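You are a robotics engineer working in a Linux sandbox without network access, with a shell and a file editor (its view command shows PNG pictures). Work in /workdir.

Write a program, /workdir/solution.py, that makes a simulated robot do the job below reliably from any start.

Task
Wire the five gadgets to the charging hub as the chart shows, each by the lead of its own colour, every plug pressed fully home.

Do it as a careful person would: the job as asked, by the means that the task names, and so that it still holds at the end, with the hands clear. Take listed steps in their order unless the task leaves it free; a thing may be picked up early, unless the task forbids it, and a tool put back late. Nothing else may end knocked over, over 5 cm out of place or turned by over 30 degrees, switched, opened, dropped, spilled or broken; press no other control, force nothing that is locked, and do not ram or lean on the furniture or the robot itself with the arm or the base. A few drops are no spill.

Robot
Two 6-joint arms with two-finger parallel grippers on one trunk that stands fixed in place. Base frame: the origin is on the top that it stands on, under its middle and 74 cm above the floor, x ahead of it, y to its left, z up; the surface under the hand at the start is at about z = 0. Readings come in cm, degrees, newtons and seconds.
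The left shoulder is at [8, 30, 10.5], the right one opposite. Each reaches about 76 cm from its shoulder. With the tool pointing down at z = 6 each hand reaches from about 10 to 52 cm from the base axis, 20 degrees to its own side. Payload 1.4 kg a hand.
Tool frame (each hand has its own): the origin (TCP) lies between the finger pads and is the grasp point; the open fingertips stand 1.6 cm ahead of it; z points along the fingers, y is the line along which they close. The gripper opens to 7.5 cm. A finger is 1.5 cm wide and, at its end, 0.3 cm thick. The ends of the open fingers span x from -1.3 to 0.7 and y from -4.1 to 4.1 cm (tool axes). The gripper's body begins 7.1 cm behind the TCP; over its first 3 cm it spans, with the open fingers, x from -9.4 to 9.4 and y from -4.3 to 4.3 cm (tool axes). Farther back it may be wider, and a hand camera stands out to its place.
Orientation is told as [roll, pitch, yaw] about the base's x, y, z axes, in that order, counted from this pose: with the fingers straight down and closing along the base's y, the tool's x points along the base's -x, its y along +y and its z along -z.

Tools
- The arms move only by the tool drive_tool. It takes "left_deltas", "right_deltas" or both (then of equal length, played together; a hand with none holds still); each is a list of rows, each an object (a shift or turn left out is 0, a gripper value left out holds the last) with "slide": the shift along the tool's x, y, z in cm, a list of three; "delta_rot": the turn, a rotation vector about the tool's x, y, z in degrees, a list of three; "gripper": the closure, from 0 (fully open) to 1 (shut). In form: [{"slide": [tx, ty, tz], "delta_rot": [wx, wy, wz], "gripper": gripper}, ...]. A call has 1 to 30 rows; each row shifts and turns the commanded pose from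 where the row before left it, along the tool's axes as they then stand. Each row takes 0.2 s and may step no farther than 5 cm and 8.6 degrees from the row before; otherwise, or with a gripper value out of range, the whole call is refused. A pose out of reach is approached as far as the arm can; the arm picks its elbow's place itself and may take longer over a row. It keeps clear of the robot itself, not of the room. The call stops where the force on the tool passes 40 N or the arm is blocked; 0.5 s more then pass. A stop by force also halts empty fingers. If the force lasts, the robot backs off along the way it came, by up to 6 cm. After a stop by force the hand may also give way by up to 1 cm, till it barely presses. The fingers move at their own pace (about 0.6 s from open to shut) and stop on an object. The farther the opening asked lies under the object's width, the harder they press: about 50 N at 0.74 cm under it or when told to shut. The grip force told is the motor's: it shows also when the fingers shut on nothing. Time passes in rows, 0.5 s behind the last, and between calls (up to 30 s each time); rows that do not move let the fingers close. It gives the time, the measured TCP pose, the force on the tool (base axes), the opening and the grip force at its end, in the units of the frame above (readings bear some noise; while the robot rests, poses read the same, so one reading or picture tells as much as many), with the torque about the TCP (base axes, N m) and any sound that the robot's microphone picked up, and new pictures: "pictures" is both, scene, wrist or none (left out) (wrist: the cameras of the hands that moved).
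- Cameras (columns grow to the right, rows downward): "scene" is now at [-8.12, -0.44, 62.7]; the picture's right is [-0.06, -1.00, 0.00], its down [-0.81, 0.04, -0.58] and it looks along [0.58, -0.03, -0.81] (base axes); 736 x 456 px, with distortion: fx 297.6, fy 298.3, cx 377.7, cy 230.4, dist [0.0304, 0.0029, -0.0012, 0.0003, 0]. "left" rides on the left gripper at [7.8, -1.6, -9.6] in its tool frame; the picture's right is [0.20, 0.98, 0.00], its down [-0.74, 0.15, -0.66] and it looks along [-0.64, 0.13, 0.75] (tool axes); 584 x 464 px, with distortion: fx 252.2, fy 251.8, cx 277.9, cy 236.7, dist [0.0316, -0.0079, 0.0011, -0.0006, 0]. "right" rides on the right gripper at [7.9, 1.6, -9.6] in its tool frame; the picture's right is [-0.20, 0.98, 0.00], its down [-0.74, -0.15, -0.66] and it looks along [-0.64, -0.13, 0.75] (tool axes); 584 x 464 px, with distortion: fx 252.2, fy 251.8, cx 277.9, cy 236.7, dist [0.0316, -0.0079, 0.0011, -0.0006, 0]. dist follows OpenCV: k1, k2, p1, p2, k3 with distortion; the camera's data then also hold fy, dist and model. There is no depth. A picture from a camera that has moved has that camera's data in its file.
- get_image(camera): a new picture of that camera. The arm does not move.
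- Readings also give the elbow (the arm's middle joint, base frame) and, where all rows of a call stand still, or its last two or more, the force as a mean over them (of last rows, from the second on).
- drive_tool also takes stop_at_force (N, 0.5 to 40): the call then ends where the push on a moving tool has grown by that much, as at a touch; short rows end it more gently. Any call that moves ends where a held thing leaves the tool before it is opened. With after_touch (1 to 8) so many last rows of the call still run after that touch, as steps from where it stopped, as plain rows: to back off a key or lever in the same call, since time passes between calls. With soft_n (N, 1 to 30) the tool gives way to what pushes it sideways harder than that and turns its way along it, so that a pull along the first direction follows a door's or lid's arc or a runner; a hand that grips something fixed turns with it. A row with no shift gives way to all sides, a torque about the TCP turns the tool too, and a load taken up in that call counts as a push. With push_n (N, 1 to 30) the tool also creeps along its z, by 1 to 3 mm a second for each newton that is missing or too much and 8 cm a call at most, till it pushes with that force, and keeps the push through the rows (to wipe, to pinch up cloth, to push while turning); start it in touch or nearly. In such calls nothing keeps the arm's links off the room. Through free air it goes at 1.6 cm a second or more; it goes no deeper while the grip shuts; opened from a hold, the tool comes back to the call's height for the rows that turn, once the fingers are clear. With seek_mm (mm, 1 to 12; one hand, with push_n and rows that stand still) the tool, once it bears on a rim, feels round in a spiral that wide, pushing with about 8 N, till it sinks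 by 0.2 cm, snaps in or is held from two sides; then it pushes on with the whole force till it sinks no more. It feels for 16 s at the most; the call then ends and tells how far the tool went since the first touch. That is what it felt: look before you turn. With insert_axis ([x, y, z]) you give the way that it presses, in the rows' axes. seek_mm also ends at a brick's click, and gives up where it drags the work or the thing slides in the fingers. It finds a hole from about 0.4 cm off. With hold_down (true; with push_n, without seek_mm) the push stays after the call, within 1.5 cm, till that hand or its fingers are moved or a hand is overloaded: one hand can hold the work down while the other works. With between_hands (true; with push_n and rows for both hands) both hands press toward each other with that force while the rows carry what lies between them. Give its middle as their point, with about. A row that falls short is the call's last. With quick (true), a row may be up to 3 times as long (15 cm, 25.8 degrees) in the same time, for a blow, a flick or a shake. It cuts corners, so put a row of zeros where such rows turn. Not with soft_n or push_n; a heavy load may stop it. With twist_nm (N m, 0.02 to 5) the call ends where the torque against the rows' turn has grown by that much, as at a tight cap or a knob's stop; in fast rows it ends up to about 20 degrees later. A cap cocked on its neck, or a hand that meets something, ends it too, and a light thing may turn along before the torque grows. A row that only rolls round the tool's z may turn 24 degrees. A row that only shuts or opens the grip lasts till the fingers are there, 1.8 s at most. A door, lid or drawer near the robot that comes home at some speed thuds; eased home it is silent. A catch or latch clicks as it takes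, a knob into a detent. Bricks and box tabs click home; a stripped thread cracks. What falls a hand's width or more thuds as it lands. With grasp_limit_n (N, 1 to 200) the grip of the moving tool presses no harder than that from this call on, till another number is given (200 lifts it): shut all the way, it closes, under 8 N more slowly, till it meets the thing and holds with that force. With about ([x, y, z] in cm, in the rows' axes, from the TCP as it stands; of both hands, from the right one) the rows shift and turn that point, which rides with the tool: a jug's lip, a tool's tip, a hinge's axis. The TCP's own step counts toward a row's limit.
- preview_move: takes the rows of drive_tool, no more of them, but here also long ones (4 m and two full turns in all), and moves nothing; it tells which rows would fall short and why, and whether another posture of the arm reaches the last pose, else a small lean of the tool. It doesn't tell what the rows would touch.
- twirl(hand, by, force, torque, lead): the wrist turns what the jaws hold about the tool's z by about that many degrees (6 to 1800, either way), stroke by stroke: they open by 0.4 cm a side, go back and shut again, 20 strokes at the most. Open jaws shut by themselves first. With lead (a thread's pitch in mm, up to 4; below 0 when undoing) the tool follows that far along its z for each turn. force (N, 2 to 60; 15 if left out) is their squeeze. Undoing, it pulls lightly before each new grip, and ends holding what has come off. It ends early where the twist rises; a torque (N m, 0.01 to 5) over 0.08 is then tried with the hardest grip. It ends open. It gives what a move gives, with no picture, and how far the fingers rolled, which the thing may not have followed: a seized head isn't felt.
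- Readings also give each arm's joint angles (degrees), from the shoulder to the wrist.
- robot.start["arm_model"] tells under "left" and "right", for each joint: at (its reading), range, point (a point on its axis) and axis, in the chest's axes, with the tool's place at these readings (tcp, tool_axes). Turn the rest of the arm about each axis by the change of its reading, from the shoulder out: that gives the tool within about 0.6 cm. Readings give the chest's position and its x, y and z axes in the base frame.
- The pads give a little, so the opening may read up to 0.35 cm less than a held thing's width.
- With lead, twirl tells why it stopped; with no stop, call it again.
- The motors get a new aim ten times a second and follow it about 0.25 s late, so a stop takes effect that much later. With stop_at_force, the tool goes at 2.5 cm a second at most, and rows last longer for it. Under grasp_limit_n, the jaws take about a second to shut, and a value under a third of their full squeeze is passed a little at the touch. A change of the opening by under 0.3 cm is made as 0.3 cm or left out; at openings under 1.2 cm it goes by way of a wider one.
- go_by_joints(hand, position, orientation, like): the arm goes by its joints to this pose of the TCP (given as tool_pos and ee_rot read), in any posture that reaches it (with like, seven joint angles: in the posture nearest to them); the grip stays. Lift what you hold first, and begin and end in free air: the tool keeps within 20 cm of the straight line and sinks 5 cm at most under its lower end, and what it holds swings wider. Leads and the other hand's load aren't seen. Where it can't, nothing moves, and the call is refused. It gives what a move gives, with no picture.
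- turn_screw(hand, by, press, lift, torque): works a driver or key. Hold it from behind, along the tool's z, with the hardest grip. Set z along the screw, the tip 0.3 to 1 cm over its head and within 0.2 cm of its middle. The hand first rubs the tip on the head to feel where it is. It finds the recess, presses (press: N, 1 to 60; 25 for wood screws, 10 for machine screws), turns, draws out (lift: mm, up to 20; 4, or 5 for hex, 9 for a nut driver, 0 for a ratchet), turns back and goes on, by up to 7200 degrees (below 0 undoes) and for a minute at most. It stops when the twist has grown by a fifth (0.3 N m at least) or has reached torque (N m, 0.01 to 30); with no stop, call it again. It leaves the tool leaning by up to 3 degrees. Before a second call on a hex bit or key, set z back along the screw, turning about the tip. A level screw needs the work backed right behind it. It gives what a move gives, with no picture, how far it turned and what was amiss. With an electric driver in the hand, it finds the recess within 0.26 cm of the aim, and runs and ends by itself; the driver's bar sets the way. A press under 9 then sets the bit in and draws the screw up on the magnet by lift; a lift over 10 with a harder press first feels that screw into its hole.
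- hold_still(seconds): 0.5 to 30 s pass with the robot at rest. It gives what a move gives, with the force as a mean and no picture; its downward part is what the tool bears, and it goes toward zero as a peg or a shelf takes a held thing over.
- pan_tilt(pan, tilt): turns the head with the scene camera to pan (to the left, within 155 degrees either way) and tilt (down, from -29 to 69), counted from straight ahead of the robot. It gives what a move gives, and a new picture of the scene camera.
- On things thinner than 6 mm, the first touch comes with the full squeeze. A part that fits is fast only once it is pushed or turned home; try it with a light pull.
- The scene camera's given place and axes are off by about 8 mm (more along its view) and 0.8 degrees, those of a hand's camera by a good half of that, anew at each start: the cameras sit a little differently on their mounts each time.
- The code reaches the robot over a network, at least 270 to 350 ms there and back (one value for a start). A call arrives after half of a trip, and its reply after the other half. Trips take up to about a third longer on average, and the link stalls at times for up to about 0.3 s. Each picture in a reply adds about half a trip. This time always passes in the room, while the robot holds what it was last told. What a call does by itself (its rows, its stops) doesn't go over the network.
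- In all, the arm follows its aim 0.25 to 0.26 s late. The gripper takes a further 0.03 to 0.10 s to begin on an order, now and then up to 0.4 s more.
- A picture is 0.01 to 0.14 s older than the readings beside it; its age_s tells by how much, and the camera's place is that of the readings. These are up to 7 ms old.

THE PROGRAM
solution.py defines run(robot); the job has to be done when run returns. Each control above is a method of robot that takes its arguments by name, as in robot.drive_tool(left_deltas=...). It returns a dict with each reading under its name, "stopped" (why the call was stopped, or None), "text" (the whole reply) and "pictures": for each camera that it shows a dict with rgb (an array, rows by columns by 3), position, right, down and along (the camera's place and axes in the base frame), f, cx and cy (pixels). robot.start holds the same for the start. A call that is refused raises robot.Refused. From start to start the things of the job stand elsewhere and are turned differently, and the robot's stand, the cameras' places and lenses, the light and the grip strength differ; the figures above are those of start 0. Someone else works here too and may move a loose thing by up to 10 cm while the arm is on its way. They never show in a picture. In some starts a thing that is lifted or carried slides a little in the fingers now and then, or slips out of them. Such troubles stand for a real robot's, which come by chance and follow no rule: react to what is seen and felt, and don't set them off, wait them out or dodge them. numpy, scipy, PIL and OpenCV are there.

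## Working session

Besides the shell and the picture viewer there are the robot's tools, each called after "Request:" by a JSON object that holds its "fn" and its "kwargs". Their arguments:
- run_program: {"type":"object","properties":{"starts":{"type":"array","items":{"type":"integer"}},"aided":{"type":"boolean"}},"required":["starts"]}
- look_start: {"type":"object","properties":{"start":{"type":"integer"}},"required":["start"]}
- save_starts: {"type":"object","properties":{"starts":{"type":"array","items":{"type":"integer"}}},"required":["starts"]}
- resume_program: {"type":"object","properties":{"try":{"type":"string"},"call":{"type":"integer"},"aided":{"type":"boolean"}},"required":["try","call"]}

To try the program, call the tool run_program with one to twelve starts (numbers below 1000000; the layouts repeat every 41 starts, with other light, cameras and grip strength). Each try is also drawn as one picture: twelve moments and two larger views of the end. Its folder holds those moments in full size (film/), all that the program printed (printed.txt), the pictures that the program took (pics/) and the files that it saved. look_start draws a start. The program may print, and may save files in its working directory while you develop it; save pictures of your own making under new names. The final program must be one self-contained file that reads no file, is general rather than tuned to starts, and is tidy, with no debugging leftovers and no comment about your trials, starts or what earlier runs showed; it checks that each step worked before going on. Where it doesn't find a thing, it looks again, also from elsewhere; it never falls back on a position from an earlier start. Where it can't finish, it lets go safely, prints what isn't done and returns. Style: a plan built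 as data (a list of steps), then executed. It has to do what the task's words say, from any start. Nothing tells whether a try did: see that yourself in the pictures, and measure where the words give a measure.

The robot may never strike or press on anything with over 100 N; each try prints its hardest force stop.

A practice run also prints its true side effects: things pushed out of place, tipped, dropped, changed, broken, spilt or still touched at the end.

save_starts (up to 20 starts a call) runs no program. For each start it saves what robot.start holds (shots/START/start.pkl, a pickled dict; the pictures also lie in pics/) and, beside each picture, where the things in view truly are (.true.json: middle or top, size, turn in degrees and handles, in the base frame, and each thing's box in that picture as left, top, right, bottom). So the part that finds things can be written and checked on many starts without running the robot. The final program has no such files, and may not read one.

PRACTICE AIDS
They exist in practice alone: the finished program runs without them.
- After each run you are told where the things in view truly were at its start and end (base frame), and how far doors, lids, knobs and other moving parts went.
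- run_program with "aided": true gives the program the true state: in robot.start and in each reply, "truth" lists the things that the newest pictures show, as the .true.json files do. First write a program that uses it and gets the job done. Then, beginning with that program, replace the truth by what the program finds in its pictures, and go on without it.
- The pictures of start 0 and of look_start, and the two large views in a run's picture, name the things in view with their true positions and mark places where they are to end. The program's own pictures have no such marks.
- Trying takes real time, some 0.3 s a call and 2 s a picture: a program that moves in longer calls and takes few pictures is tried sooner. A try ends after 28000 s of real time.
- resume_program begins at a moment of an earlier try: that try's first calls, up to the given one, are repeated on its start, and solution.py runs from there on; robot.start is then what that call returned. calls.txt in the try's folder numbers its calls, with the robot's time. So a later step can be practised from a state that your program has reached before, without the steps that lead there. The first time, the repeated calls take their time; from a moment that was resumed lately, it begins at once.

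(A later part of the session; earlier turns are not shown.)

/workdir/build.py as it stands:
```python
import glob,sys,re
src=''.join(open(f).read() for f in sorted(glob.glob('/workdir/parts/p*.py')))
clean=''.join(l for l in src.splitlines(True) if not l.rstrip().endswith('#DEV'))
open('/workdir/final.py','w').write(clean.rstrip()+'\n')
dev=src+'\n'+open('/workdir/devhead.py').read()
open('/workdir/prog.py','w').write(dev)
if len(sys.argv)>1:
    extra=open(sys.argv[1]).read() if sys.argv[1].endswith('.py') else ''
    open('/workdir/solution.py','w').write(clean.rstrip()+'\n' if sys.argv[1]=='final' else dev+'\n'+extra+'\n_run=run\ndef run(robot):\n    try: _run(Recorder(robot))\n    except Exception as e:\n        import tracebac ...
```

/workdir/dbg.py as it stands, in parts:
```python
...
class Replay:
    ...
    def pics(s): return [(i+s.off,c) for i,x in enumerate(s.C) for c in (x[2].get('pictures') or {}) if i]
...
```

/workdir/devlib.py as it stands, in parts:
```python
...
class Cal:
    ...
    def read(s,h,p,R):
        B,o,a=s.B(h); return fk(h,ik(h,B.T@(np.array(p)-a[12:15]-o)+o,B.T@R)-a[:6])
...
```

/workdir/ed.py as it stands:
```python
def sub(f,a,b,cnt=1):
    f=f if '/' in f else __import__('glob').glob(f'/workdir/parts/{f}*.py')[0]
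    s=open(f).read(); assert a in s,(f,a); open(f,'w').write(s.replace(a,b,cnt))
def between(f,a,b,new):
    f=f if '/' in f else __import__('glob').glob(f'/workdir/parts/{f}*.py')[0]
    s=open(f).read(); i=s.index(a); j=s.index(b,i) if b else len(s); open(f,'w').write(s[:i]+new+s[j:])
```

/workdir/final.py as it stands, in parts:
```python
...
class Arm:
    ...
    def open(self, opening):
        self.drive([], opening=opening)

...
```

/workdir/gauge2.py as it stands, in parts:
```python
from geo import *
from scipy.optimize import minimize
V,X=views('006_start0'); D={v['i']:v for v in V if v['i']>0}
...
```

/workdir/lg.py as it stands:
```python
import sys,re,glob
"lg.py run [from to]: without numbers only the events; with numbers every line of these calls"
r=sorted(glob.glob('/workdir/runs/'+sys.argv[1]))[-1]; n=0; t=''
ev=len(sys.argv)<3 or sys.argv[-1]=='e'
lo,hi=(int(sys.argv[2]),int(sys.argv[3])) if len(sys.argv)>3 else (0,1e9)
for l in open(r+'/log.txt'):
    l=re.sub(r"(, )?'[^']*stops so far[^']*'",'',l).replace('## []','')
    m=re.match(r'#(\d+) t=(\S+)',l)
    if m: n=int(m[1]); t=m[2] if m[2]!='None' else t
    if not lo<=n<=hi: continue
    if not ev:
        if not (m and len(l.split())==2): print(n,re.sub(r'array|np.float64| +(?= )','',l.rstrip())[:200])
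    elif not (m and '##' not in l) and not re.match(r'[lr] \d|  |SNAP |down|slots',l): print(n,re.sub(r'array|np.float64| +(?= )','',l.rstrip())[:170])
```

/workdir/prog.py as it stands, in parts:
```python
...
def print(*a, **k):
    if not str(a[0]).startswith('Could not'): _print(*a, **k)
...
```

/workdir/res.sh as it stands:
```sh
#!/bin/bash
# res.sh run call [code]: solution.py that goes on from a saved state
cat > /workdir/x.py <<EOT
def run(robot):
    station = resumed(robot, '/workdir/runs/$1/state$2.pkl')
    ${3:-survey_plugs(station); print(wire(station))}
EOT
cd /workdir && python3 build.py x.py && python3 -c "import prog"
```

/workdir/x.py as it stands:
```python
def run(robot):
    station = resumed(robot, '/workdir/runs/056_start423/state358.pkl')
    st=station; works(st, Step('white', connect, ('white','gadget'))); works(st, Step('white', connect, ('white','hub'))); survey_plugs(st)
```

Request:
{"fn": "resume_program", "kwargs": {"try": "056_start423", "call": 358}}

```text
start 423: the program ran to its end; ended at 928 s after 0 calls; force stops 0; side effects: none; picture: runs/057_start423/film.png
truly, at the start (base frame, cm): red lead middle [12.6, 56.6, 0.2]; red wide plug middle [9.1, 69.7, 0.5], turned 6.0 degrees; red small plug middle [13.5, 70.2, 0.6], turned 5.0 degrees; blue lead middle [34.4, 66.8, 0.2]; blue wide plug middle [30.6, 76.2, 0.5], turned 9.0 degrees; blue small plug middle [35.0, 76.8, 0.5], turned 9.0 degrees; white lead middle [27.9, 40.5, 0.2]; white wide plug middle [21.6, 48.3, 0.5], turned 26.0 degrees; white small plug middle [25.6, 50.2, 0.5], turned 26.0 degrees; yellow lead middle [22.1, 6.9, 0.2]; yellow wide plug middle [22.9, 20.9, 0.5], turned -12.0 degrees; yellow small plug middle [27.2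, 20.0, 0.6], turned -12.0 degrees; green lead middle [32.8, 13.4, 0.2]; green wide plug middle [31.6, 28.1, 0.5], turned 2.0 degrees; green small plug middle [36.0, 28.2, 0.5], turned 2.0 degrees; wifi router middle [38.1, 38.3, 7.3], turned -57.0 degrees
truly, at the end (base frame, cm): red lead middle [12.6, 56.6, 0.2]; red wide plug middle [9.1, 69.7, 0.5], turned 6.0 degrees; red small plug middle [13.5, 70.2, 0.6], turned 5.0 degrees; blue lead middle [33.3, 56.4, 1.6]; blue wide plug middle [42.0, 51.7, 2.9], turned -90.0 degrees; blue small plug middle [41.5, 61.9, 2.8], turned -86.0 degrees; white lead middle [22.0, 39.0, 0.3]; white wide plug middle [29.8, 44.8, 0.5], turned -72.0 degrees; white small plug middle [31.8, 41.5, 0.5], turned -60.0 degrees; yellow lead middle [30.6, 32.9, 1.1]; yellow wide plug middle [42.0, 48.1, 2.8], turned -89.0 degrees; yellow small plug middle [42.0, 17.9, 2.8], turned -91.0 degrees; green lead middle [30.3, 23.0, 1.2]; green wide plug middle [42.0, 40.9, 2.8], turned -89.0 degrees; green small plug middle [41.2, 5.1, 2.8], turned -90.0 degrees
CRASH TypeError("'NoneType' object is not subscriptable")
```

```bash
cd /workdir && tail -20 runs/057_start423/log.txt; cat parts/p6_station.py
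```

```text
STEP white
Traceback (most recent call last):
  File "solution.py", line 2781, in run
    try: _run(Recorder(robot))
         ~~~~^^^^^^^^^^^^^^^^^
  File "solution.py", line 2777, in run
    st=station; works(st, Step('white', connect, ('white','gadget'))); works(st, Step('white', connect, ('white','hub'))); survey_plugs(st)
                ~~~~~^^^^^^^^^^^^^^^^^^^^^^^^^^^^^^^^^^^^^^^^^^^^^^^^
  File "solution.py", line 2692, in works
    step.action(station, *step.arguments)
    ~~~~~~~~~~~^^^^^^^^^^^^^^^^^^^^^^^^^^
  File "solution.py", line 2591, in connect
    lay_outs = 0 if is_begun(station, colour) or is_arched(station, colour) else 2
                                                 ~~~~~~~~~^^^^^^^^^^^^^^^^^
  File "solution.py", line 1804, in is_arched
    view = station.scene[0]
           ~~~~~~~~~~~~~^^^
TypeError: 'NoneType' object is not subscriptable


# ---------------------------------------------------------------- the robot and what it knows

# Calibration poses: (swing from the hub's bearing, reach, height, heading against the swing, tilt).
TOUR = [(0, 26, 27, 0, 30), (-25, 32, 23, 35, 28), (0, 38, 23, 0, 22), (20, 33, 23, -35, 28), (10, 26, 20, -15, 35),
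        (18, 24, 11, -45, 38), (0, 23, 9, 0, 42), (0, 23, 14, 0, 12), (-22, 24, 11, 45, 38), (-12, 28, 21, -15, 35),
        (8, 30, 31, 15, 48)]


class Station:
    def __init__(self, robot):
        self.robot, self.reply = robot, robot.start
        self.arms = [Arm(self, hand) for hand in SIDE]
        self.head = HeadModel()
        self.snaps, self.pops = 0, 0  # how often a plug was heard to go home and to come loose
        self.hub, self.wall, self.ports = None, None, None
        self.gadgets = {}  # colour -> pose
        self.measured = set()  # the gadgets whose pose was read off their lettering
        self.pushes = dict.fromkeys(GADGETS, 0)  # how often each was pushed against the rail
        self.plugged = []  # (colour, end), where the end is "hub" or "gadget"
        self.stuck = []  # those among them that have not snapped, but would not come out either
        self.identified = {}  # colour -> (end, place) of a plug that the fingers have told from the other by its width
        self.misses = []  # (a lead's colour or a gadget's name, place) where a hand has failed to find it
        self.on_edge = []  # (colour, place) where a plug that stands on edge has been tried
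        self.on_top = None  # the lead that was laid out last
        self.second_look = None  # (colour, where the head saw it, its pose from close by) of a plug on which the cameras differ
        self.loose = {}  # colour -> end -> pose of the plugs that lie on the table
        self.scene = None

    def call(self, name, **arguments):
        try:
            self.reply = getattr(self.robot, name)(**arguments)
        except self.robot.Refused as refusal:
            raise Trouble(f"the robot refused {name}: {refusal}") from refusal
        heard = " ".join(re.findall(r"heard: (.*)", self.reply["text"]))
        self.snaps, self.pops = self.snaps + heard.count("snap"), self.pops + heard.count("pop")
        return self.reply

    @property
    def all_home(self):
        """Every plug that goes home snaps and every one that comes loose pops: as many as were plugged in must be home."""
        return self.snaps - self.pops >= len(self.plugged)

    def other(self, arm):
        return self.arms[arm is self.arms[0]]

    def room(self, without=(), grow=0.0, **options):
        """The obstacles as they stand now, but for the gadgets of these colours."""
        rail = rail_x(self.hub)
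        boxes = [box_round(HUB, self.hub, grow),
                 (rail + 0.5, self.hub[1], 0, 0.5 + grow, 50, RAIL_HEIGHT + grow),
                 (rail + 29, self.hub[1], 0, 5, 150, 100)]
        boxes += [(rail + front + 10, self.hub[1] - 4, 0, 10 + grow, 23 + grow, top) for front, top in ((4, 14), (9, 24), (14, 42))]
        boxes += [box_round(GADGETS[colour], pose, grow) for colour, pose in self.gadgets.items() if colour not in without]
        return Room(tuple(boxes), self.wall - grow, **options)

    def head_view(self, pan, tilt):
        picture = self.call("pan_tilt", pan=float(pan), tilt=float(tilt))["pictures"]["scene"]
        return View(picture, self.head.camera(picture))

    def pan_to_hub(self):
        return bearing([self.hub[0] - 4, self.hub[1] - 4])

    def fold_arms(self):
        """Lifts both hands straight out from between the things and parks them."""
        for arm in self.arms:
            arm.drive([arm.q + [0, -20, 5, 0, 0, 0], READY])
            arm.fold()

    def find_hub(self):
        for pan in (self.reply["head pan, tilt"][0], 15, 45, -15):
            view = self.head_view(pan, 55)
            shares = colour_shares(view, view.on_level(view.lens[:2, 2], 0)[0], 30)
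            self.hub = find_body(view, evidence(shares, "dark"), HUB, (35, 60), (-25, 65))
            if self.hub is not None:
                shift, fit = face_shift([(view, np.zeros(view.rgb.shape[:2], bool))], HUB_TOP, self.hub, 7, 7)
                self.hub += shift * (fit > 0.5)
                self.wall = find_wall(view, shares, self.hub)
                return
        raise Trouble("the hub is nowhere to be seen")

    def read_chart(self):
        for swing, tilt in ((0, 30), (-12, 22), (12, 35)):
            view = self.head_view(self.pan_to_hub() + swing, tilt)
            self.ports = read_chart(view, colour_shares(view, self.hub, 30), self.hub)
            if self.ports:
                return
        raise Trouble("the chart cannot be read")

    def look_round(self, swing=0, tilt=55):
        """A head view, the pixels that the robot hides in it, and its colours."""
        view = self.head_view(self.pan_to_hub() + swing, tilt)
        robot = [drum(5, 0, 12), *(solid for arm in self.arms for solid in arm.solids(arm.q, arm.opening))]
        shares = colour_shares(view, self.hub - [15, 0, 0], 25)
        return view, covered(view, robot, 1) & colourless_patches(shares), shares

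    def standing_before(self, pose):
        """The solids of the gadgets that may hide a thing at this pose from the head."""
        return [placed(solid, place) for colour, place in self.gadgets.items() if place[0] < pose[0] - 4
                for solid in GADGETS[colour].solids]

    def survey(self):
        """Parks the arms and finds the gadgets with the head camera."""
        for arm in self.arms:
            arm.park(self.room())
        snap(self)  #DEV
        for swing, tilt in ((0, 55), (-20, 48), (20, 48)):
            self.scene = view, hidden, shares = self.look_round(swing, tilt)
            guesses = {colour: find_gadget(view, shares, colour, self.hub) for colour in GADGETS}
            if all(guesses.values()):
                break
        self.gadgets.update({colour: poses[0] for colour, poses in guesses.items() if poses})
        if len(self.gadgets) < len(GADGETS):
            raise Trouble("a gadget is nowhere to be seen")
        self.measured = set()
        for colour, pose in self.gadgets.items():
            unseen = hidden | covered(view, self.standing_before(pose))
            best = 0.3  # enough to tell the face from a blank side
            for guess in guesses[colour] or [pose]:
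                exact, fit = locate(view, unseen, GADGETS[colour], guess)
                note("  gadget", colour, exact, round(fit, 2), guess - exact)  #DEV
                if fit > best:
                    self.gadgets[colour], best = exact if fit > 0.45 else guess, fit
                if best > 0.58:
                    break
            if best > 0.45:
                self.measured.add(colour)

    def calibrate(self):
        """Shows each hand's camera the scene from many postures and fits the arms' errors to the pictures."""
        self.survey()
        room = self.room(grow=2.5, floor=2.5)
        pictures = [self.head_view(self.pan_to_hub() + swing, tilt).picture for swing, tilt in ((-20, 57), (0, 35), (15, 55))]
        shots = [(self.head, picture, picture) for picture in pictures]
        for arm in self.arms:
            toward = np.clip(bearing(self.hub - arm_base(arm.hand)), -48, 48)
            for swing, reach, height, heading, tilt in TOUR:
                place = arm_base(arm.hand) * [1, 1, 0] + reach * along(toward + swing)
                goals = [arm.model.joints(place + (height + rise) * UP, aim(toward + swing + heading, tilt))
                         for rise in (0, 5, 10)]
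                goals = [q for q in goals if q is not None and room.clearance(arm, q, OPENING) > 1.5]
                if goals:
                    arm.travel(goals[0], room, look=True)
                    shots.append((arm.model, arm.q, arm.look()[0].picture))
            arm.park(room)
        agreeing = calibrate(shots)
        note("calibrated", agreeing, *(m.errors for m in (self.head, *(a.model for a in self.arms))))  #DEV
        for arm in self.arms:
            if sum(count > 40 for count, shot in zip(agreeing, shots) if shot[0] is arm.model) < 5:
                raise Trouble(f"too few pictures of the {arm.hand} hand agree")
        views = [View(picture, model.camera(at)) for model, at, picture in shots]
        looks = [(view, np.zeros(view.rgb.shape[:2], bool)) for view in views if view.position[2] > 22]
        shift, fit = face_shift(looks, HUB_TOP, self.hub, 7, 7)
        note("hub", self.hub + shift, shift, fit)  #DEV
        if fit < 0.25:
            raise Trouble("the hub's lettering cannot be made out")
        self.hub, self.wall = self.hub + shift, self.wall + shift[1]

    def let_go(self):
        """Sets down whatever a hand holds and lifts the hand clear."""
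        for arm in self.arms:
            if not arm.parked and self.hub is not None:
                with contextlib.suppress(Trouble):
                    arm.let_go(self.room(floor=-5))

    def socket(self, colour, end):
        """The body that takes this end of a lead, its pose, and the socket's place."""
        if end == "hub":
            body, pose, offset = HUB, self.hub, PORT_OFFSETS[self.ports[colour]]
        else:
            body, pose, offset = GADGETS[colour], self.gadgets[colour], 0
        return body, pose, placed(np.array([-body.depth / 2, offset, SOCKET_HEIGHT]), pose)
```

```bash
cd /workdir && ./res.sh 056_start423 358 "st=station; survey_plugs(st); works(st, Step('white', connect, ('white','gadget'))); works(st, Step('white', connect, ('white','hub'))); survey_plugs(st)"
```

```text
(no output)
```

Request:
{"fn": "resume_program", "kwargs": {"try": "056_start423", "call": 358}}

```text
start 423: the program ran to its end; ended at 1104 s after 73 calls; force stops 0; side effects: none; picture: runs/058_start423/film.png
truly, at the start (base frame, cm): red lead middle [12.6, 56.6, 0.2]; red wide plug middle [9.1, 69.7, 0.5], turned 6.0 degrees; red small plug middle [13.5, 70.2, 0.6], turned 5.0 degrees; blue lead middle [34.4, 66.8, 0.2]; blue wide plug middle [30.6, 76.2, 0.5], turned 9.0 degrees; blue small plug middle [35.0, 76.8, 0.5], turned 9.0 degrees; white lead middle [27.9, 40.5, 0.2]; white wide plug middle [21.6, 48.3, 0.5], turned 26.0 degrees; white small plug middle [25.6, 50.2, 0.5], turned 26.0 degrees; yellow lead middle [22.1, 6.9, 0.2]; yellow wide plug middle [22.9, 20.9, 0.5], turned -12.0 degrees; yellow small plug middle [27.2, 20.0, 0.6], turned -12.0 degrees; green lead middle [32.8, 13.4, 0.2]; green wide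 plug middle [31.6, 28.1, 0.5], turned 2.0 degrees; green small plug middle [36.0, 28.2, 0.5], turned 2.0 degrees; wifi router middle [38.1, 38.3, 7.3], turned -57.0 degrees
truly, at the end (base frame, cm): red lead middle [12.6, 56.6, 0.2]; red wide plug middle [9.1, 69.7, 0.5], turned 6.0 degrees; red small plug middle [13.5, 70.2, 0.6], turned 5.0 degrees; blue lead middle [33.3, 56.4, 1.6]; blue wide plug middle [42.0, 51.7, 2.9], turned -90.0 degrees; blue small plug middle [41.5, 61.9, 2.8], turned -86.0 degrees; white lead middle [33.2, 32.3, 1.6]; white wide plug middle [42.0, 37.3, 2.9], turned -90.0 degrees; white small plug middle [43.5, 28.5, 2.8], turned -90.0 degrees; yellow lead middle [31.4, 31.3, 1.1]; yellow wide plug middle [41.9, 47.9, 2.8], turned -85.0 degrees; yellow small plug middle [42.0, 17.9, 2.8], turned -90.0 degrees; green lead middle [31.0, 22.4, 1.1]; green wide plug middle [42.0, 40.9, 2.8], turned -89.0 degrees; green small plug middle [41.2, 5.1, 2.8], turned -90.0 degrees
```

```bash
cd /workdir && python3 lg.py 058_start423 | cut -c1-170 | grep -v "face\|spiral\|press\|eased\|touch\|held \[" ; python3 - <<'E'
from dbg import *
print(Replay('058_start423').pics())
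E
```

```text
359 STEP white
360 STATE white [33.19 42.2 29.92] True 0.6 False True [31.19 45.27 12.39]
360 TAKE white gadget [33.19 42.2 29.92] left
362 close look [33.19 42.2 29.92] [([-0.1, 0.12, -0.21], 1.0, 1.52), ([-2.09, 3.22, -15.56], 1.0, 2.33)]
362 TROUBLE a cord lies over or against the white plug
364 STEP white
368 STATE white [33.22 42.23 30.12] False 0.58 False True [31.21 45.26 11.99]
368 TUG white gadget [33.22 42.23 30.12] [ 28.72 39.62 390.12] [ 2.43 -13.79 0. ] left [ 0. 0. -1.]
370 cord [0. 0. 0.] -0.0 0.0 0.99 0.99
375 width 0.34 0.4
376 cord held 0.34 4.9
384 STATE white [36.03 27.61 9.6 ] True 0.1 False True [30.9 44.66 61.16]
384 TAKE white gadget [36.03 27.61 9.6 ] left
386 close look [36.03 27.61 9.6 ] [([-0.15, -0.05, 0.31], 1.0, 1.53)]
391 width 1.3 1.4
400 #400 t=1031.9 ## ['heard: snap']
403 STEP white
407 TAKE white hub [31.09 44.75 63.52] left
409 close look [31.09 44.75 63.52] [([0.02, 0.11, -1.66], 1.0, 1.94)]
415 width 1.72 1.8
424 #424 t=1090.0 ## ['heard: snap']
[(359, 'scene'), (360, 'scene'), (362, 'left'), (368, 'scene'), (370, 'left'), (384, 'scene'), (386, 'left'), (392, 'left'), (393, 'left'), (394, 'left'), (397, 'left'), (407, 'scene'), (409, 'left'), (416, 'left'), (417, 'left'), (418, 'left'), (421, 'left'), (431, 'scene')]
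```

```bash
cd /workdir && python3 build.py final && cmp final.py solution.py && wc solution.py && grep -n "note(\|snap(\|DEV\|open(\|pickle\|truth\|print(" solution.py; cat parts/p0_head.py; cat > t_unused.py <<'E'
import ast,re,collections
src=open('/workdir/solution.py').read(); t=ast.parse(src)
names=collections.Counter(re.findall(r'[A-Za-z_]\w*',re.sub(r'""".*?"""|#[^\n]*','',src,flags=re.S)))
for n in ast.walk(t):
    if isinstance(n,(ast.FunctionDef,ast.ClassDef)) and names[n.name]<2: print('unused def',n.name)
    if isinstance(n,(ast.Import,ast.ImportFrom)):
        for a in n.names:
            if names[(a.asname or a.name).split('.')[0]]<2: print('unused import',a.name)
for n in t.body:
    if isinstance(n,ast.Assign):
        for x in ast.walk(n.targets[0]):
            if isinstance(x,ast.Name) and names[x.id]<2: print('unused const',x.id)
for f in ast.walk(t):
    if isinstance(f,ast.FunctionDef):
        st={x.id for x in ast.walk(f) if isinstance(x,ast.Name) and isinstance(x.ctx,ast.Store)}|{a.arg for a in f.args.args}
        ld={x.id for x in ast.walk(f) if isinstance(x,ast.Name) and isinstance(x.ctx,ast.Load)}
        u=st-ld-{'_','self'}
        if u: print('unused local',f.name,u)
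attrs={x.attr for x in ast.walk(t) if isinstance(x,ast.Attribute) and isinstance(x.ctx,ast.Store)}-{x.attr for x in ast.walk(t) if isinstance(x,ast.Attribute) and isinstance(x.ctx,ast.Load)}
print('unused attrs',attrs)
import builtins,symtable
top=symtable.symtable(src,'s','exec'); G={s.get_name() for s in top.get_symbols() if s.is_assigned() or s.is_imported() or s.is_namespace()}
def walk(tb):
    for s in tb.get_symbols():
        if s.is_global() and s.get_name() not in G and not hasattr(builtins,s.get_name()): print('undefined',tb.get_name(),s.get_name())
    for c in tb.get_children(): walk(c)
walk(top)
print('longest',max(map(len,src.splitlines())))
E
python3 t_unused.py; grep -n "#" solution.py | grep -v "# ------" | cut -c1-190 | grep -i "start\|trial\|earlier\|run\b\|seen in\|was " 
```

```text
  2678  17354 136711 solution.py
1052:    def open(self, opening):
1163:        self.open(min(self.opening + 1.6, OPENING))
1496:        arm.open(opening)
1993:    arm.open(opening)
2650:            print(f"Could not {step.title}: {trouble}.")
2678:    print("Not done: " + "; ".join(undone) if undone else "All five gadgets are wired to the hub.")
"""Wires five gadgets to a charging hub as the wall chart shows.

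The head camera finds the chart, the hub, the gadgets and the plugs.  Both arms are calibrated
against what their own cameras see.  The gadgets are stood against the rail behind them, which
takes the push, and every plug is then picked up, lined up with its socket by the hand's camera
and pressed until it snaps home.  Lengths are in cm, angles in degrees, forces in newtons.
"""
import contextlib
import functools
import itertools
import re
from dataclasses import dataclass, replace

import cv2
import numpy as np
from PIL import Image, ImageDraw, ImageFont
from scipy.optimize import least_squares, minimize
from scipy.spatial.transform import Rotation


class Trouble(Exception):
    """A step did not work; it may be tried again after a new look."""

unused import least_squares
unused def run
unused attrs set()
longest 145
976:        self.trail = []  # the joint commands since it was last parked, the latest first
1208:        self.snaps, self.pops = 0, 0  # how often a plug was heard to go home and to come loose
1211:        self.measured = set()  # the gadgets whose pose was read off their lettering
1212:        self.pushes = dict.fromkeys(GADGETS, 0)  # how often each was pushed against the rail
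1218:        self.on_top = None  # the lead that was laid out last
```

```bash
cd /workdir && sed -n 1,99p parts/p3_things.py; sed -n 200,400p parts/p3_things.py; cat parts/p4_faces.py
```

```text
# ---------------------------------------------------------------- the things and how they look

def block(x0, x1, width, z0, z1):
    return np.array(list(itertools.product((x0, x1), (-width / 2, width / 2), (z0, z1))), float)


def drum(radius, z0, z1):
    return np.array([radius * along(a) + z * UP for a in range(0, 360, 30) for z in (z0, z1)])


def top_of(solid):
    return np.maximum(solid, [-np.inf, -np.inf, solid[:, 2].max() - 0.5])


@dataclass(frozen=True)
class Face:
    """A printed side of a thing.  Its marks are (text, y, height on the side, width, height, ink)."""
    origin: tuple
    up: tuple
    width: float
    marks: tuple  # ink is above 0 if lighter than the ground, below 0 if darker


@dataclass(frozen=True)
class Body:
    """A thing with sockets.  Its x runs from the face, through its middle, to its back."""
    name: str
    depth: float
    width: float
    height: float
    solids: tuple  # the parts that have its colour
    socket: str
    lettering: tuple
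    socket_ys: tuple = (0.0,)
    cord: int = 0  # the length of its lead between the plugs

    @property
    def face(self):
        sockets = tuple((text, y, SOCKET_HEIGHT, *look) for y in self.socket_ys for text, *look in SOCKET_MARKS[self.socket])
        return Face((-self.depth / 2, 0, 0), (0, 0, 1), self.width, self.lettering + sockets)


@dataclass(frozen=True)
class PlugShape:
    """A plug.  Its x runs toward the metal tip and is 0 at the front of the handle."""
    width: float
    height: float
    length: float
    tip: float
    tip_width: float


SOCKET_HEIGHT = 2.8
RAIL_HEIGHT = 4.0
HUB_TAB = 1.9  # how far the tabs that hold the hub stand out from its sides
PORT_OFFSETS = {1: 7.2, 2: 3.6, 3: 0.0, 4: -3.6, 5: -7.2}
SOCKET_MARKS = {"wide": (("box", 1.5, 0.75, 0.5), ("box", 1.32, 0.57, 0.0)),
                "flat": (("box", 1.1, 0.5, 0.4), ("box", 0.88, 0.32, -0.7)),
                "round": (("dot", 0.8, 0.8, 0.4), ("dot", 0.58, 0.58, -0.7))}
PLUGS = {"wide": PlugShape(1.8, 1.0, 2.7, 0.9, 1.2),
         "flat": PlugShape(1.4, 0.9, 2.7, 0.7, 0.8),
         "round": PlugShape(1.2, 1.1, 2.7, 1.0, 0.55)}
HUB = Body("hub", 7.8, 19.6, 5.8, (block(-3.9, 3.9, 19.6, 0, 5.8),), "wide",
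           tuple((str(n), y, 4.8, 0.6 if n == 1 else 0.95, 1.65, 1) for n, y in PORT_OFFSETS.items()),
           tuple(PORT_OFFSETS.values()))
HUB_TOP = Face((0, 0, HUB.height), (1, 0, 0), HUB.width,
               (("USB CHARGING HUB  60 W", 0, 2.4, 13.7, 0.8, 0.8),
                *((str(n), y, -1.7, 1.0 if n == 1 else 1.5, 2.8, 1) for n, y in PORT_OFFSETS.items())))
GADGETS = {
    "red": Body("pocket radio", 6.0, 11.0, 8.5, (block(-3, 3, 11, 0, 7.5),), "round",
                (("RADIO", 0, 4.68, 4.83, 1.12, 1), ("5V IN", 0, 1.17, 2.4, 0.75, 1), ("box", 0, 6.47, 9.28, 1.0, 0.8),
                 *(("box", y, 1.2 + 0.5 * k, 2.4, 0.18, -0.6) for y in (-3.5, 3.5) for k in range(7))), cord=46),
    "blue": Body("battery pack", 8.5, 7.2, 13.8, (block(-4.25, 4.25, 7.2, 0, 11.2),), "flat",
                 (("BATTERY", 0, 4.68, 5.55, 0.92, 1), ("5V IN", 0, 1.17, 2.4, 0.75, 1), ("40000 mAh", 0, 8.17, 4.2, 0.62, 0.7)),
                 cord=32),
    "white": Body("wifi router", 6.5, 8.0, 14.5, (block(-3.25, 3.25, 8, 0, 9.7),), "flat",
                  (("ROUTER", 0, 4.67, 6.08, 1.08, -1), ("5V IN", 0, 1.17, 2.4, 0.75, -0.7), ("WIFI", 0, 6.67, 2.62, 0.92, -0.7),
                   *(("dot", y, 8.02, 0.43, 0.43, -0.8) for y in (1.53, 0.42, -0.71, -1.83))), cord=32),
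    "yellow": Body("emergency lantern", 8.2, 8.2, 15.0, (block(-4.1, 4.1, 8.2, 0, 5.8), drum(3.9, 13.2, 14.4)), "round",
                   (("LANTERN", 0, 4.66, 6.25, 0.92, -1), ("5V IN", 0, 1.17, 2.4, 0.75, -0.7)), cord=48),
    "green": Body("mosquito trap", 8.8, 8.8, 13.5, (block(-4.4, 4.4, 8.8, 0, 5.8), drum(3.9, 11.7, 12.9)), "flat",
                  (("TRAP", 0, 4.67, 4.35, 1.15, 1), ("5V IN", 0, 1.17, 2.4, 0.75, 1)), cord=52)}

WOOD = np.array([0.8, 0.56])  # the table's green and blue as shares of its red
# Colours as multiples of the table's own colour, which cancels the light and the camera's cast.
TINTS = {"red": (0.8, 0.33, 0.44), "blue": (0.28, 0.55, 1.35), "green": (0.45, 1.05, 0.97),
         "yellow": (1.3, 1.3, 0.55), "white": (1.2, 1.42, 1.92)}
# The share of its colour that a thin cord keeps in a head view.
CORD_LEVELS = {"red": 0.25, "blue": 0.35, "green": 0.25, "yellow": 0.45, "white": 0.6}


def placed(points, pose):
    return points @ rz(pose[2]).T + [pose[0], pose[1], 0]


def ramp(value, low, high):
    return np.clip((value - low) / (high - low), 0, 1)



def fit_outlines(parts, pose, steps):
    """The pose on the table at which the parts, each (Outline, solid), cover most of their colours."""
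    return best_fit(lambda p: sum(outline.total(placed(solid, p)) for outline, solid in parts), pose, steps)


def area(view, solid):
    return cv2.contourArea(cv2.convexHull(view.project(solid).astype(np.float32)))


def is_squarish(body):
    """Whether its outline hardly tells a body's face from its side."""
    return abs(body.depth - body.width) < 2


def find_body(view, values, body, x_range, y_range):
    """The pose of the hub or a gadget in a head view, or None."""
    xs, ys = np.arange(*x_range), np.arange(*y_range)
    inner = np.vstack([solid.mean(0) + (solid - solid.mean(0)) * k for solid in body.solids for k in (0.4, 0.8)])
    score = np.mean([view.sample(plane_grid(point, along(0), along(90), xs, ys), values) for point in inner], 0)
    row, column = np.unravel_index(score.argmax(), score.shape)
    outline = Outline(view, values)
    parts = [(outline, solid) for solid in body.solids]
    if body is HUB:
        place, total = best_fit(lambda p: outline.total(placed(body.solids[0], (*p, 0))), (xs[column], ys[row]), (1, 1))
        pose = np.r_[place, 0.0]
    else:
        pose, total = max((fit_outlines(parts, (xs[column], ys[row], h), (1, 1, 8)) for h in (-25, 0, 25)),
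                          key=lambda fit: fit[1])
        if is_squarish(body):
            pose[2] = (pose[2] + 45) % 90 - 45
    share = total / sum(area(view, placed(solid, pose)) for solid in body.solids)
    return pose if share > (0.25 if body is HUB else 0.1) else None


def plug_solids(shape):
    """Handle, metal tip and cord sleeve of a plug that lies on the table."""
    middle = shape.height / 2
    return (block(-shape.length, 0, shape.width - 0.1, 0.08, shape.height - 0.03),
            block(0.15, shape.tip, shape.tip_width, middle - 0.2, middle + 0.2),
            block(-shape.length - 0.7, -shape.length - 0.15, 0.45, middle - 0.2, middle + 0.2))


def plug_kernel(cell):
    """Answers to a plug's handle in a map from above: filled, and bare on either side."""
    steps = np.arange(-round(3 / cell), round(3 / cell) + 1) * cell
    x, y = np.meshgrid(abs(steps), abs(steps))
    handle = (x < 1.3) & (y < 0.6)
    beside = (x < 2.2) & (y > 1.3) & (y < 1.9)
    return handle / handle.sum() - 0.8 * beside / beside.sum()


@dataclass
class Sighting:
    """A plug as one picture shows it."""
    pose: np.ndarray
    quality: float  # about 1 for a clear plug with a lead behind it
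    breadth: float  # the width of its handle

    @property
    def middle(self):
        return self.pose[:2] - 1.35 * along(self.pose[2])[:2]

    def toward(self, heading):
        """The same handle, turned end for end if it points against this heading."""
        if abs(wrap(self.pose[2] - heading)) < 150:
            return self
        return replace(self, pose=np.r_[2 * self.middle - self.pose[:2], wrap(self.pose[2] + 180)])


def lead_behind(view, cord, middle, heading):
    """How plainly a lead runs back from a handle with this middle and heading."""
    steps = np.arange(0.6, 2.9, 0.25)
    lines = np.array([[middle - 1.9 * along(heading) - step * along(heading + bend) + rise * step * UP for step in steps]
                      for bend in range(-30, 31, 6) for rise in (-0.1, 0.2)])
    return np.sort(view.sample(lines, cord), 1)[:, :6].mean(1).max()


def fit_plug(view, shares, colour, shape, hidden, middle, heading):
    """Fits a plug to the handle that shows at this place, trying both ways along this heading."""
    own, cord = (np.where(hidden, np.float32(0), shares[name]) for name in (colour, colour + " cord"))
    inside = plane_grid(middle, along(heading), along(heading + 90), np.linspace(-1, 1, 9), np.linspace(-0.4, 0.4, 5))
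    level = max(np.median(view.sample(inside, own)), 0.3)
    coloured = Outline(view, np.where(hidden, -0.3, 2 * np.minimum(own / level, 1) - 1))
    metal = Outline(view, shares["grey"] - 0.4 - (own if colour != "white" else 0))
    handle, tip, sleeve = plug_solids(shape)
    leads = {way: lead_behind(view, cord, middle, way) for way in (heading, heading + 180)}
    fits = []
    for way in (way for way in leads if leads[way] > max(leads.values()) - 0.45):
        pose, total = fit_outlines([(coloured, handle), (metal, tip)], (*(middle + 1.35 * along(way))[:2], way), (0.3, 0.3, 8))
        size, centre = area(view, placed(handle, pose)), placed(np.array([-1.35, 0, 0.5]), pose)
        lead = lead_behind(view, cord, centre, pose[2])
        fits.append(((total + coloured.total(placed(sleeve, pose))) / size + 0.35 * lead, total / size, lead, pose, centre))
    _, filled, lead, pose, centre = max(fits, key=lambda fit: fit[0])
    section = view.sample(plane_grid(centre, along(pose[2]), along(pose[2] + 90),
                                     np.linspace(-0.8, 0.8, 9), np.arange(-1.6, 1.65, 0.1)), shares[colour] / level)
    solidity = filled + 0.8 * (level - CORD_LEVELS[colour] - 0.25)
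    quality = min(solidity / 0.6, 1) * (0.5 + 0.5 * min(lead / 0.5, 1))
    if colour == "blue":  # a white plug in the shade is bluish
        quality *= ramp(level, 0.4, 0.6)
    sighting = Sighting(np.array([*pose[:2], wrap(pose[2])]), quality, 0.1 * np.median(section.sum(0)) * level ** 0.5)
    sighting.debug = level, np.median(view.sample(inside, shares["white"])), [round(float(f[0]), 2) for f in fits], filled, lead  #DEV
    return sighting


def find_plugs(view, shares, colour, shape, hidden, x_range, y_range, cell, count):
    """The likeliest plugs of one colour that lie on the table, best first."""
    xs, ys = np.arange(*x_range, cell), np.arange(*y_range, cell)
    above = view.sample(plane_grid(0.6 * UP, along(0), along(90), xs, ys),
                        shares["bright white" if colour == "white" else colour] * ~hidden)
    kernel = plug_kernel(cell).astype(np.float32)
    centre = (len(kernel) - 1) / 2
    headings = np.arange(0, 180, 15)
    scores = np.array([cv2.filter2D(above, -1, cv2.warpAffine(
        kernel, cv2.getRotationMatrix2D((centre, centre), -float(h), 1), kernel.shape)) for h in headings])
    best = scores.max(0)
    found = []
    for _ in range(count):
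        row, column = np.unravel_index(best.argmax(), best.shape)
        strength = best[row, column]
        if strength < 0.2:
            break
        cv2.circle(best, (int(column), int(row)), int(1.5 / cell), 0, -1)
        sighting = fit_plug(view, shares, colour, shape, hidden, np.array([xs[column], ys[row], 0.5]),
                            headings[scores[:, row, column].argmax()])
        sighting.quality *= min(strength / 0.4, 1)
        if all(distance(sighting.middle, other.middle) > 1.1 for other in found):
            found.append(sighting)
    return sorted(found, key=lambda sighting: -sighting.quality)


def find_wall(view, shares, hub):
    """The y at which the table ends on the left, or at which the view does."""
    ys = np.arange(hub[1] + 25, hub[1] + 70, 0.5)
    grid = plane_grid(np.zeros(3), along(90), along(0), ys, np.arange(15.0, 70))
    bare = (view.sample(grid, np.max([shares[name] for name in (*TINTS, "grey", "dark")], 0), outside=1) < 0.3).mean(0)
    return ys[bare > 0.2].max() if (bare > 0.2).any() else ys[0]


def read_chart(view, shares, hub):
    """The port of each colour: the chart has one row a port, each with a bar in the lead's colour."""
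    grid = plane_grid(np.array([hub[0] + HUB.depth, hub[1], 0]), along(90), ry(30) @ UP,
                      np.arange(45, -45, -0.25), np.arange(55, 3, -0.25))
    bars = {colour: cv2.blur(view.sample(grid, np.maximum(evidence(shares, colour), 0)), (90, 15))[:-28]
            for colour in TINTS if colour != "white"}
    column = np.prod([bar.max(0) + 0.05 for bar in bars.values()], 0).argmax()
    order = sorted(bars, key=lambda colour: bars[colour][:, column].argmax())
    rows = np.array([bars[colour][:, column].argmax() for colour in order])
    gaps = np.diff(rows)
    if min(bar[:, column].max() for bar in bars.values()) < 0.15 or gaps.min() < 12:
        return None
    if gaps.max() > 1.5 * gaps.min():
        order.insert(gaps.argmax() + 1, "white")
    else:  # the white row is the first or the last: it is where one more number tag stands
        grey = cv2.GaussianBlur(view.sample(grid).mean(2).astype(np.float32), (0, 0), 2)

        def tag_strip(row):
            return cv2.getRectSubPix(grey, (60, 21), (column - 105.0, float(row)))

        usual = np.mean([tag_strip(row) for row in rows], 0)
        above, below = (cv2.matchTemplate(tag_strip(row), usual, cv2.TM_CCOEFF_NORMED).item()
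                        for row in (rows[0] - gaps.mean(), rows[-1] + gaps.mean()))
        order.insert(0 if above > below else 4, "white")
    return {colour: port for port, colour in enumerate(order, 1)}


def body_hull(body, pose):
    return placed(block(-body.depth / 2, body.depth / 2, body.width, 0, body.height), pose)


def rail_x(hub):
    return hub[0] + HUB.depth / 2 + 0.25


def rail_solid(hub, spare=0.0):
    return block(rail_x(hub), rail_x(hub) + 1, 100, 0, RAIL_HEIGHT + spare) + [0, hub[1], 0]


def find_gadget(view, shares, colour, hub):
    """The poses that a gadget's outline in a head view allows, the likeliest first."""
    def beyond(height, x, y):
        rows, columns = np.mgrid[:view.rgb.shape[0], :view.rgb.shape[1]]
        places = view.on_level(np.c_[columns.ravel(), rows.ravel()], height).reshape(*rows.shape, 3)
        return (places[..., 0] > rail_x(hub) + x) | (abs(places[..., 1] - hub[1]) > y)

    body, values = GADGETS[colour], evidence(shares, colour)
    values[covered(view, [rail_solid(hub)]) & (values < 0)] = 0
    looks = [(values, body)]
    if colour == "white":  # the chart's stand and the walls are white as well, and in the shade only the router's top is
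        top = top_of(body.solids[0])
        looks = [(np.where(beyond(top[0, 2], 0.8, 38), -0.3, 2 * shares["bright white"] - 1), replace(body, solids=(top,))),
                 (np.where(beyond(0, 4, 46), 0, values), body)]
    ranges = (hub[0] - 24, hub[0] + (5 if colour == "white" else 22)), (hub[1] - 56, hub[1] + 48)
    poses = [pose for look in looks if (pose := find_body(view, *look, *ranges)) is not None]
    return poses + [pose + [0, 0, by] for pose in poses for by in (-90, 90)
                    if is_squarish(body) and pose[0] < rail_x(hub) and abs(pose[2] + by) < 70]


# ---------------------------------------------------------------- measuring finely

CELL = 0.07  # the size of a pixel in the map of a face


def stencil(text):
    if text == "box":
        return np.ones((40, 40), np.float32)
    image = Image.new("L", (1400, 120))
    if text == "dot":
        ImageDraw.Draw(image).ellipse((10, 10, 90, 90), 255)
    else:
        ImageDraw.Draw(image).text((10, 10), text, 255, ImageFont.load_default(80), stroke_width=2)
    return np.asarray(image.crop(image.getbbox()), np.float32) / 255


def face_steps(face, more_across=0.0, more_down=0.0):
    """The y of each column and the height of each row in the map of a face."""
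    top = max(z + height / 2 for _, _, z, _, height, _ in face.marks) + 0.15
    bottom = min(z - height / 2 for _, _, z, _, height, _ in face.marks) - 0.25
    columns, rows = round((face.width / 2 - 0.45) / CELL) + round(more_across / CELL), round(more_down / CELL)
    return -CELL * np.arange(-columns, columns + 1), top - CELL * np.arange(-rows, round((top - bottom) / CELL) + rows)


@functools.cache
def face_ink(face):
    ys, zs = face_steps(face)
    fine = np.zeros((5 * len(zs), 5 * len(ys)), np.float32)
    for text, y, z, width, height, ink in face.marks:
        left, top, columns, rows = np.round(np.array(
            [ys[0] + CELL / 2 - y - width / 2, zs[0] + CELL / 2 - z - height / 2, width, height]) * 5 / CELL).astype(int)
        patch = fine[top:top + rows, left:left + columns]
        patch += (ink - patch) * cv2.resize(stencil(text), (columns, rows), interpolation=cv2.INTER_AREA)
    return cv2.resize(fine, (len(ys), len(zs)), interpolation=cv2.INTER_AREA)


def face_match(view, hidden, face, pose, across, down):
    """How well the face fits the picture for each shift from this pose: rows downward, columns to the right."""
    origin = placed(np.array(face.origin), pose)
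    grid = plane_grid(origin, along(pose[2] + 90), rz(pose[2]) @ face.up, *face_steps(face, across, down))
    grey = view.sample(grid, cv2.cvtColor(view.rgb, cv2.COLOR_RGB2GRAY))
    seen = view.sample(grid, (~hidden).astype(np.float32))
    if seen.max() > 0.5:
        grey[seen < 0.5] = np.median(grey[seen > 0.5])
    ground = cv2.medianBlur(grey, 51 if face is HUB_TOP else 31).astype(np.float32)
    marks = np.clip((grey - ground) / (ground + 40), -0.45, 0.6) * seen
    pixel = np.linalg.norm(origin - view.position) / view.lens[0, 0]
    ink = cv2.GaussianBlur(face_ink(face), (0, 0), 0.8 * pixel / CELL)
    ink -= ink.mean()
    energy = cv2.matchTemplate(marks * marks, np.ones_like(ink), cv2.TM_CCORR) + 1e-3 * ink.size
    ink_seen = 0.85 * np.maximum(cv2.matchTemplate(seen, ink * ink, cv2.TM_CCORR), 0) + 0.15 * (ink * ink).sum()
    return cv2.matchTemplate(marks, ink, cv2.TM_CCORR) / np.sqrt(energy * ink_seen)


def peak(values):
    """How far from the middle of a row of cells it peaks."""
    k = np.clip(values.argmax(), 1, len(values) - 2)
    a, b, c = values[k - 1:k + 2]
    return CELL * (k + np.clip(0.5 * (a - c) / min(a - 2 * b + c, -1e-9), -1, 1) - (len(values) - 1) / 2)


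def face_shift(looks, face, pose, across, down):
    """How far within its plane a face lies from its supposed place in some (view, hidden) looks, and how well it fits."""
    matches = np.array([face_match(*look, face, pose, across, down) for look in looks])
    total = (np.maximum(matches, 0) ** 2).sum(0)
    row, column = np.unravel_index(total.argmax(), total.shape)
    shift = -peak(total[row]) * along(90) - peak(total[:, column]) * np.array(face.up)
    return rz(pose[2]) @ shift, matches[:, row, column].max()


def locate(view, hidden, body, pose):
    """The pose near this one at which a gadget's face best fits a picture from above, and how well it fits."""
    def fits(values):
        trial = np.array([*(pose + values[0] * along(pose[2]))[:2], pose[2] + values[1]])
        trial[:2] += body.depth / 2 * (along(trial[2]) - along(pose[2]))[:2]
        return trial, face_match(view, hidden, body.face, trial, 2.0, 0)[0]

    def score(values):
        return fits(values)[1].max()

    start = max(itertools.product(np.arange(-1.75, 1.8, 0.35), (0, -7, 7, -14, 14)), key=score)
    found, match = fits(best_fit(score, start, (0.2, 3), 40)[0])
    found[:2] -= peak(match) * along(found[2] + 90)[:2]
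    return found, match.max()


def find_face(view, hidden, body, pose):
    """How far the face of the hub or a gadget lies from its supposed place in a picture from close by, and the fit."""
    def at_depth(depth):
        back = depth * along(pose[2])
        shift, fit = face_shift([(view, hidden)], body.face, pose + back, 1.4, 0.9)
        return back + shift, fit

    depths = np.arange(-1.2, 1.3, 0.3)
    fits = np.array([at_depth(depth)[1] for depth in depths])
    return at_depth(peak(fits - 0.02 * depths ** 2) * 0.3 / CELL)


def find_held(view, shares, colour, shape, pose):
    """How far a plug in the hand is to the left of and above this pose, by the lower half of its handle's rear, and the fit.

    The top is no guide: seen at so flat an angle it mirrors the room.
    """
    place, axes = pose

    def solid(shift, margin=0.0):
        half, bottom = shape.width / 2 - 0.03 + margin, 0.03 - shape.height / 2 - margin
        return place + (np.r_[0, shift] + block(-shape.length, 0.7 - shape.length, 2 * half, bottom, 0.1)) @ axes.T

    own = shares[colour]
    level = max(np.percentile(own[covered(view, [solid(np.zeros(2), 0.2)])], 80), 0.25)
    outline = Outline(view, 2 * ramp(own, 0.25 * level, 0.75 * level).astype(np.float32) - 1)

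    def score(shift):
        inner, outer = solid(shift), solid(shift, 0.25)
        return (2 * outline.total(inner) - outline.total(outer)) / area(view, outer) - 0.02 * ((shift / [0.3, 0.5]) ** 2).sum()

    shift, fit = max((best_fit(score, (0, z), (0.1, 0.1), 60) for z in (0, -0.4, 0.4)), key=lambda fit: fit[1])
    note("held", shift, round(fit, 2), round(level, 2))  #DEV
    return shift, fit
```

```bash
cd /workdir && python3 - <<'E'
from ed import *
sub('p0','import least_squares, minimize','import minimize')
E
python3 build.py final && python3 t_unused.py && python3 -c "import solution" && rm -rf parts_059 && cp -r parts parts_059 && cp solution.py final_059.py && python3 - <<'E'
import random
random.seed(4)
L=list(range(41)); random.shuffle(L)
S=[41*random.randrange(20,24000)+l for l in L]
print(S); print(L)
E
```

```text
unused def run
unused attrs set()
longest 145
[903258, 521998, 680585, 335215, 239668, 333123, 637080, 376968, 120829, 736583, 404199, 10529, 393038, 769785, 947851, 419635, 683836, 262953, 556947, 570098, 805453, 387994, 579940, 607226, 217553, 314174, 410721, 349679, 58911, 109745, 63034, 622417, 842305, 377573, 697907, 719067, 871403, 633926, 942432, 461433, 195708]
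[28, 27, 26, 40, 23, 39, 22, 14, 2, 18, 21, 33, 12, 10, 13, 0, 38, 20, 3, 34, 8, 11, 36, 16, 7, 32, 24, 31, 35, 29, 17, 37, 1, 4, 5, 9, 30, 25, 6, 19, 15]
```

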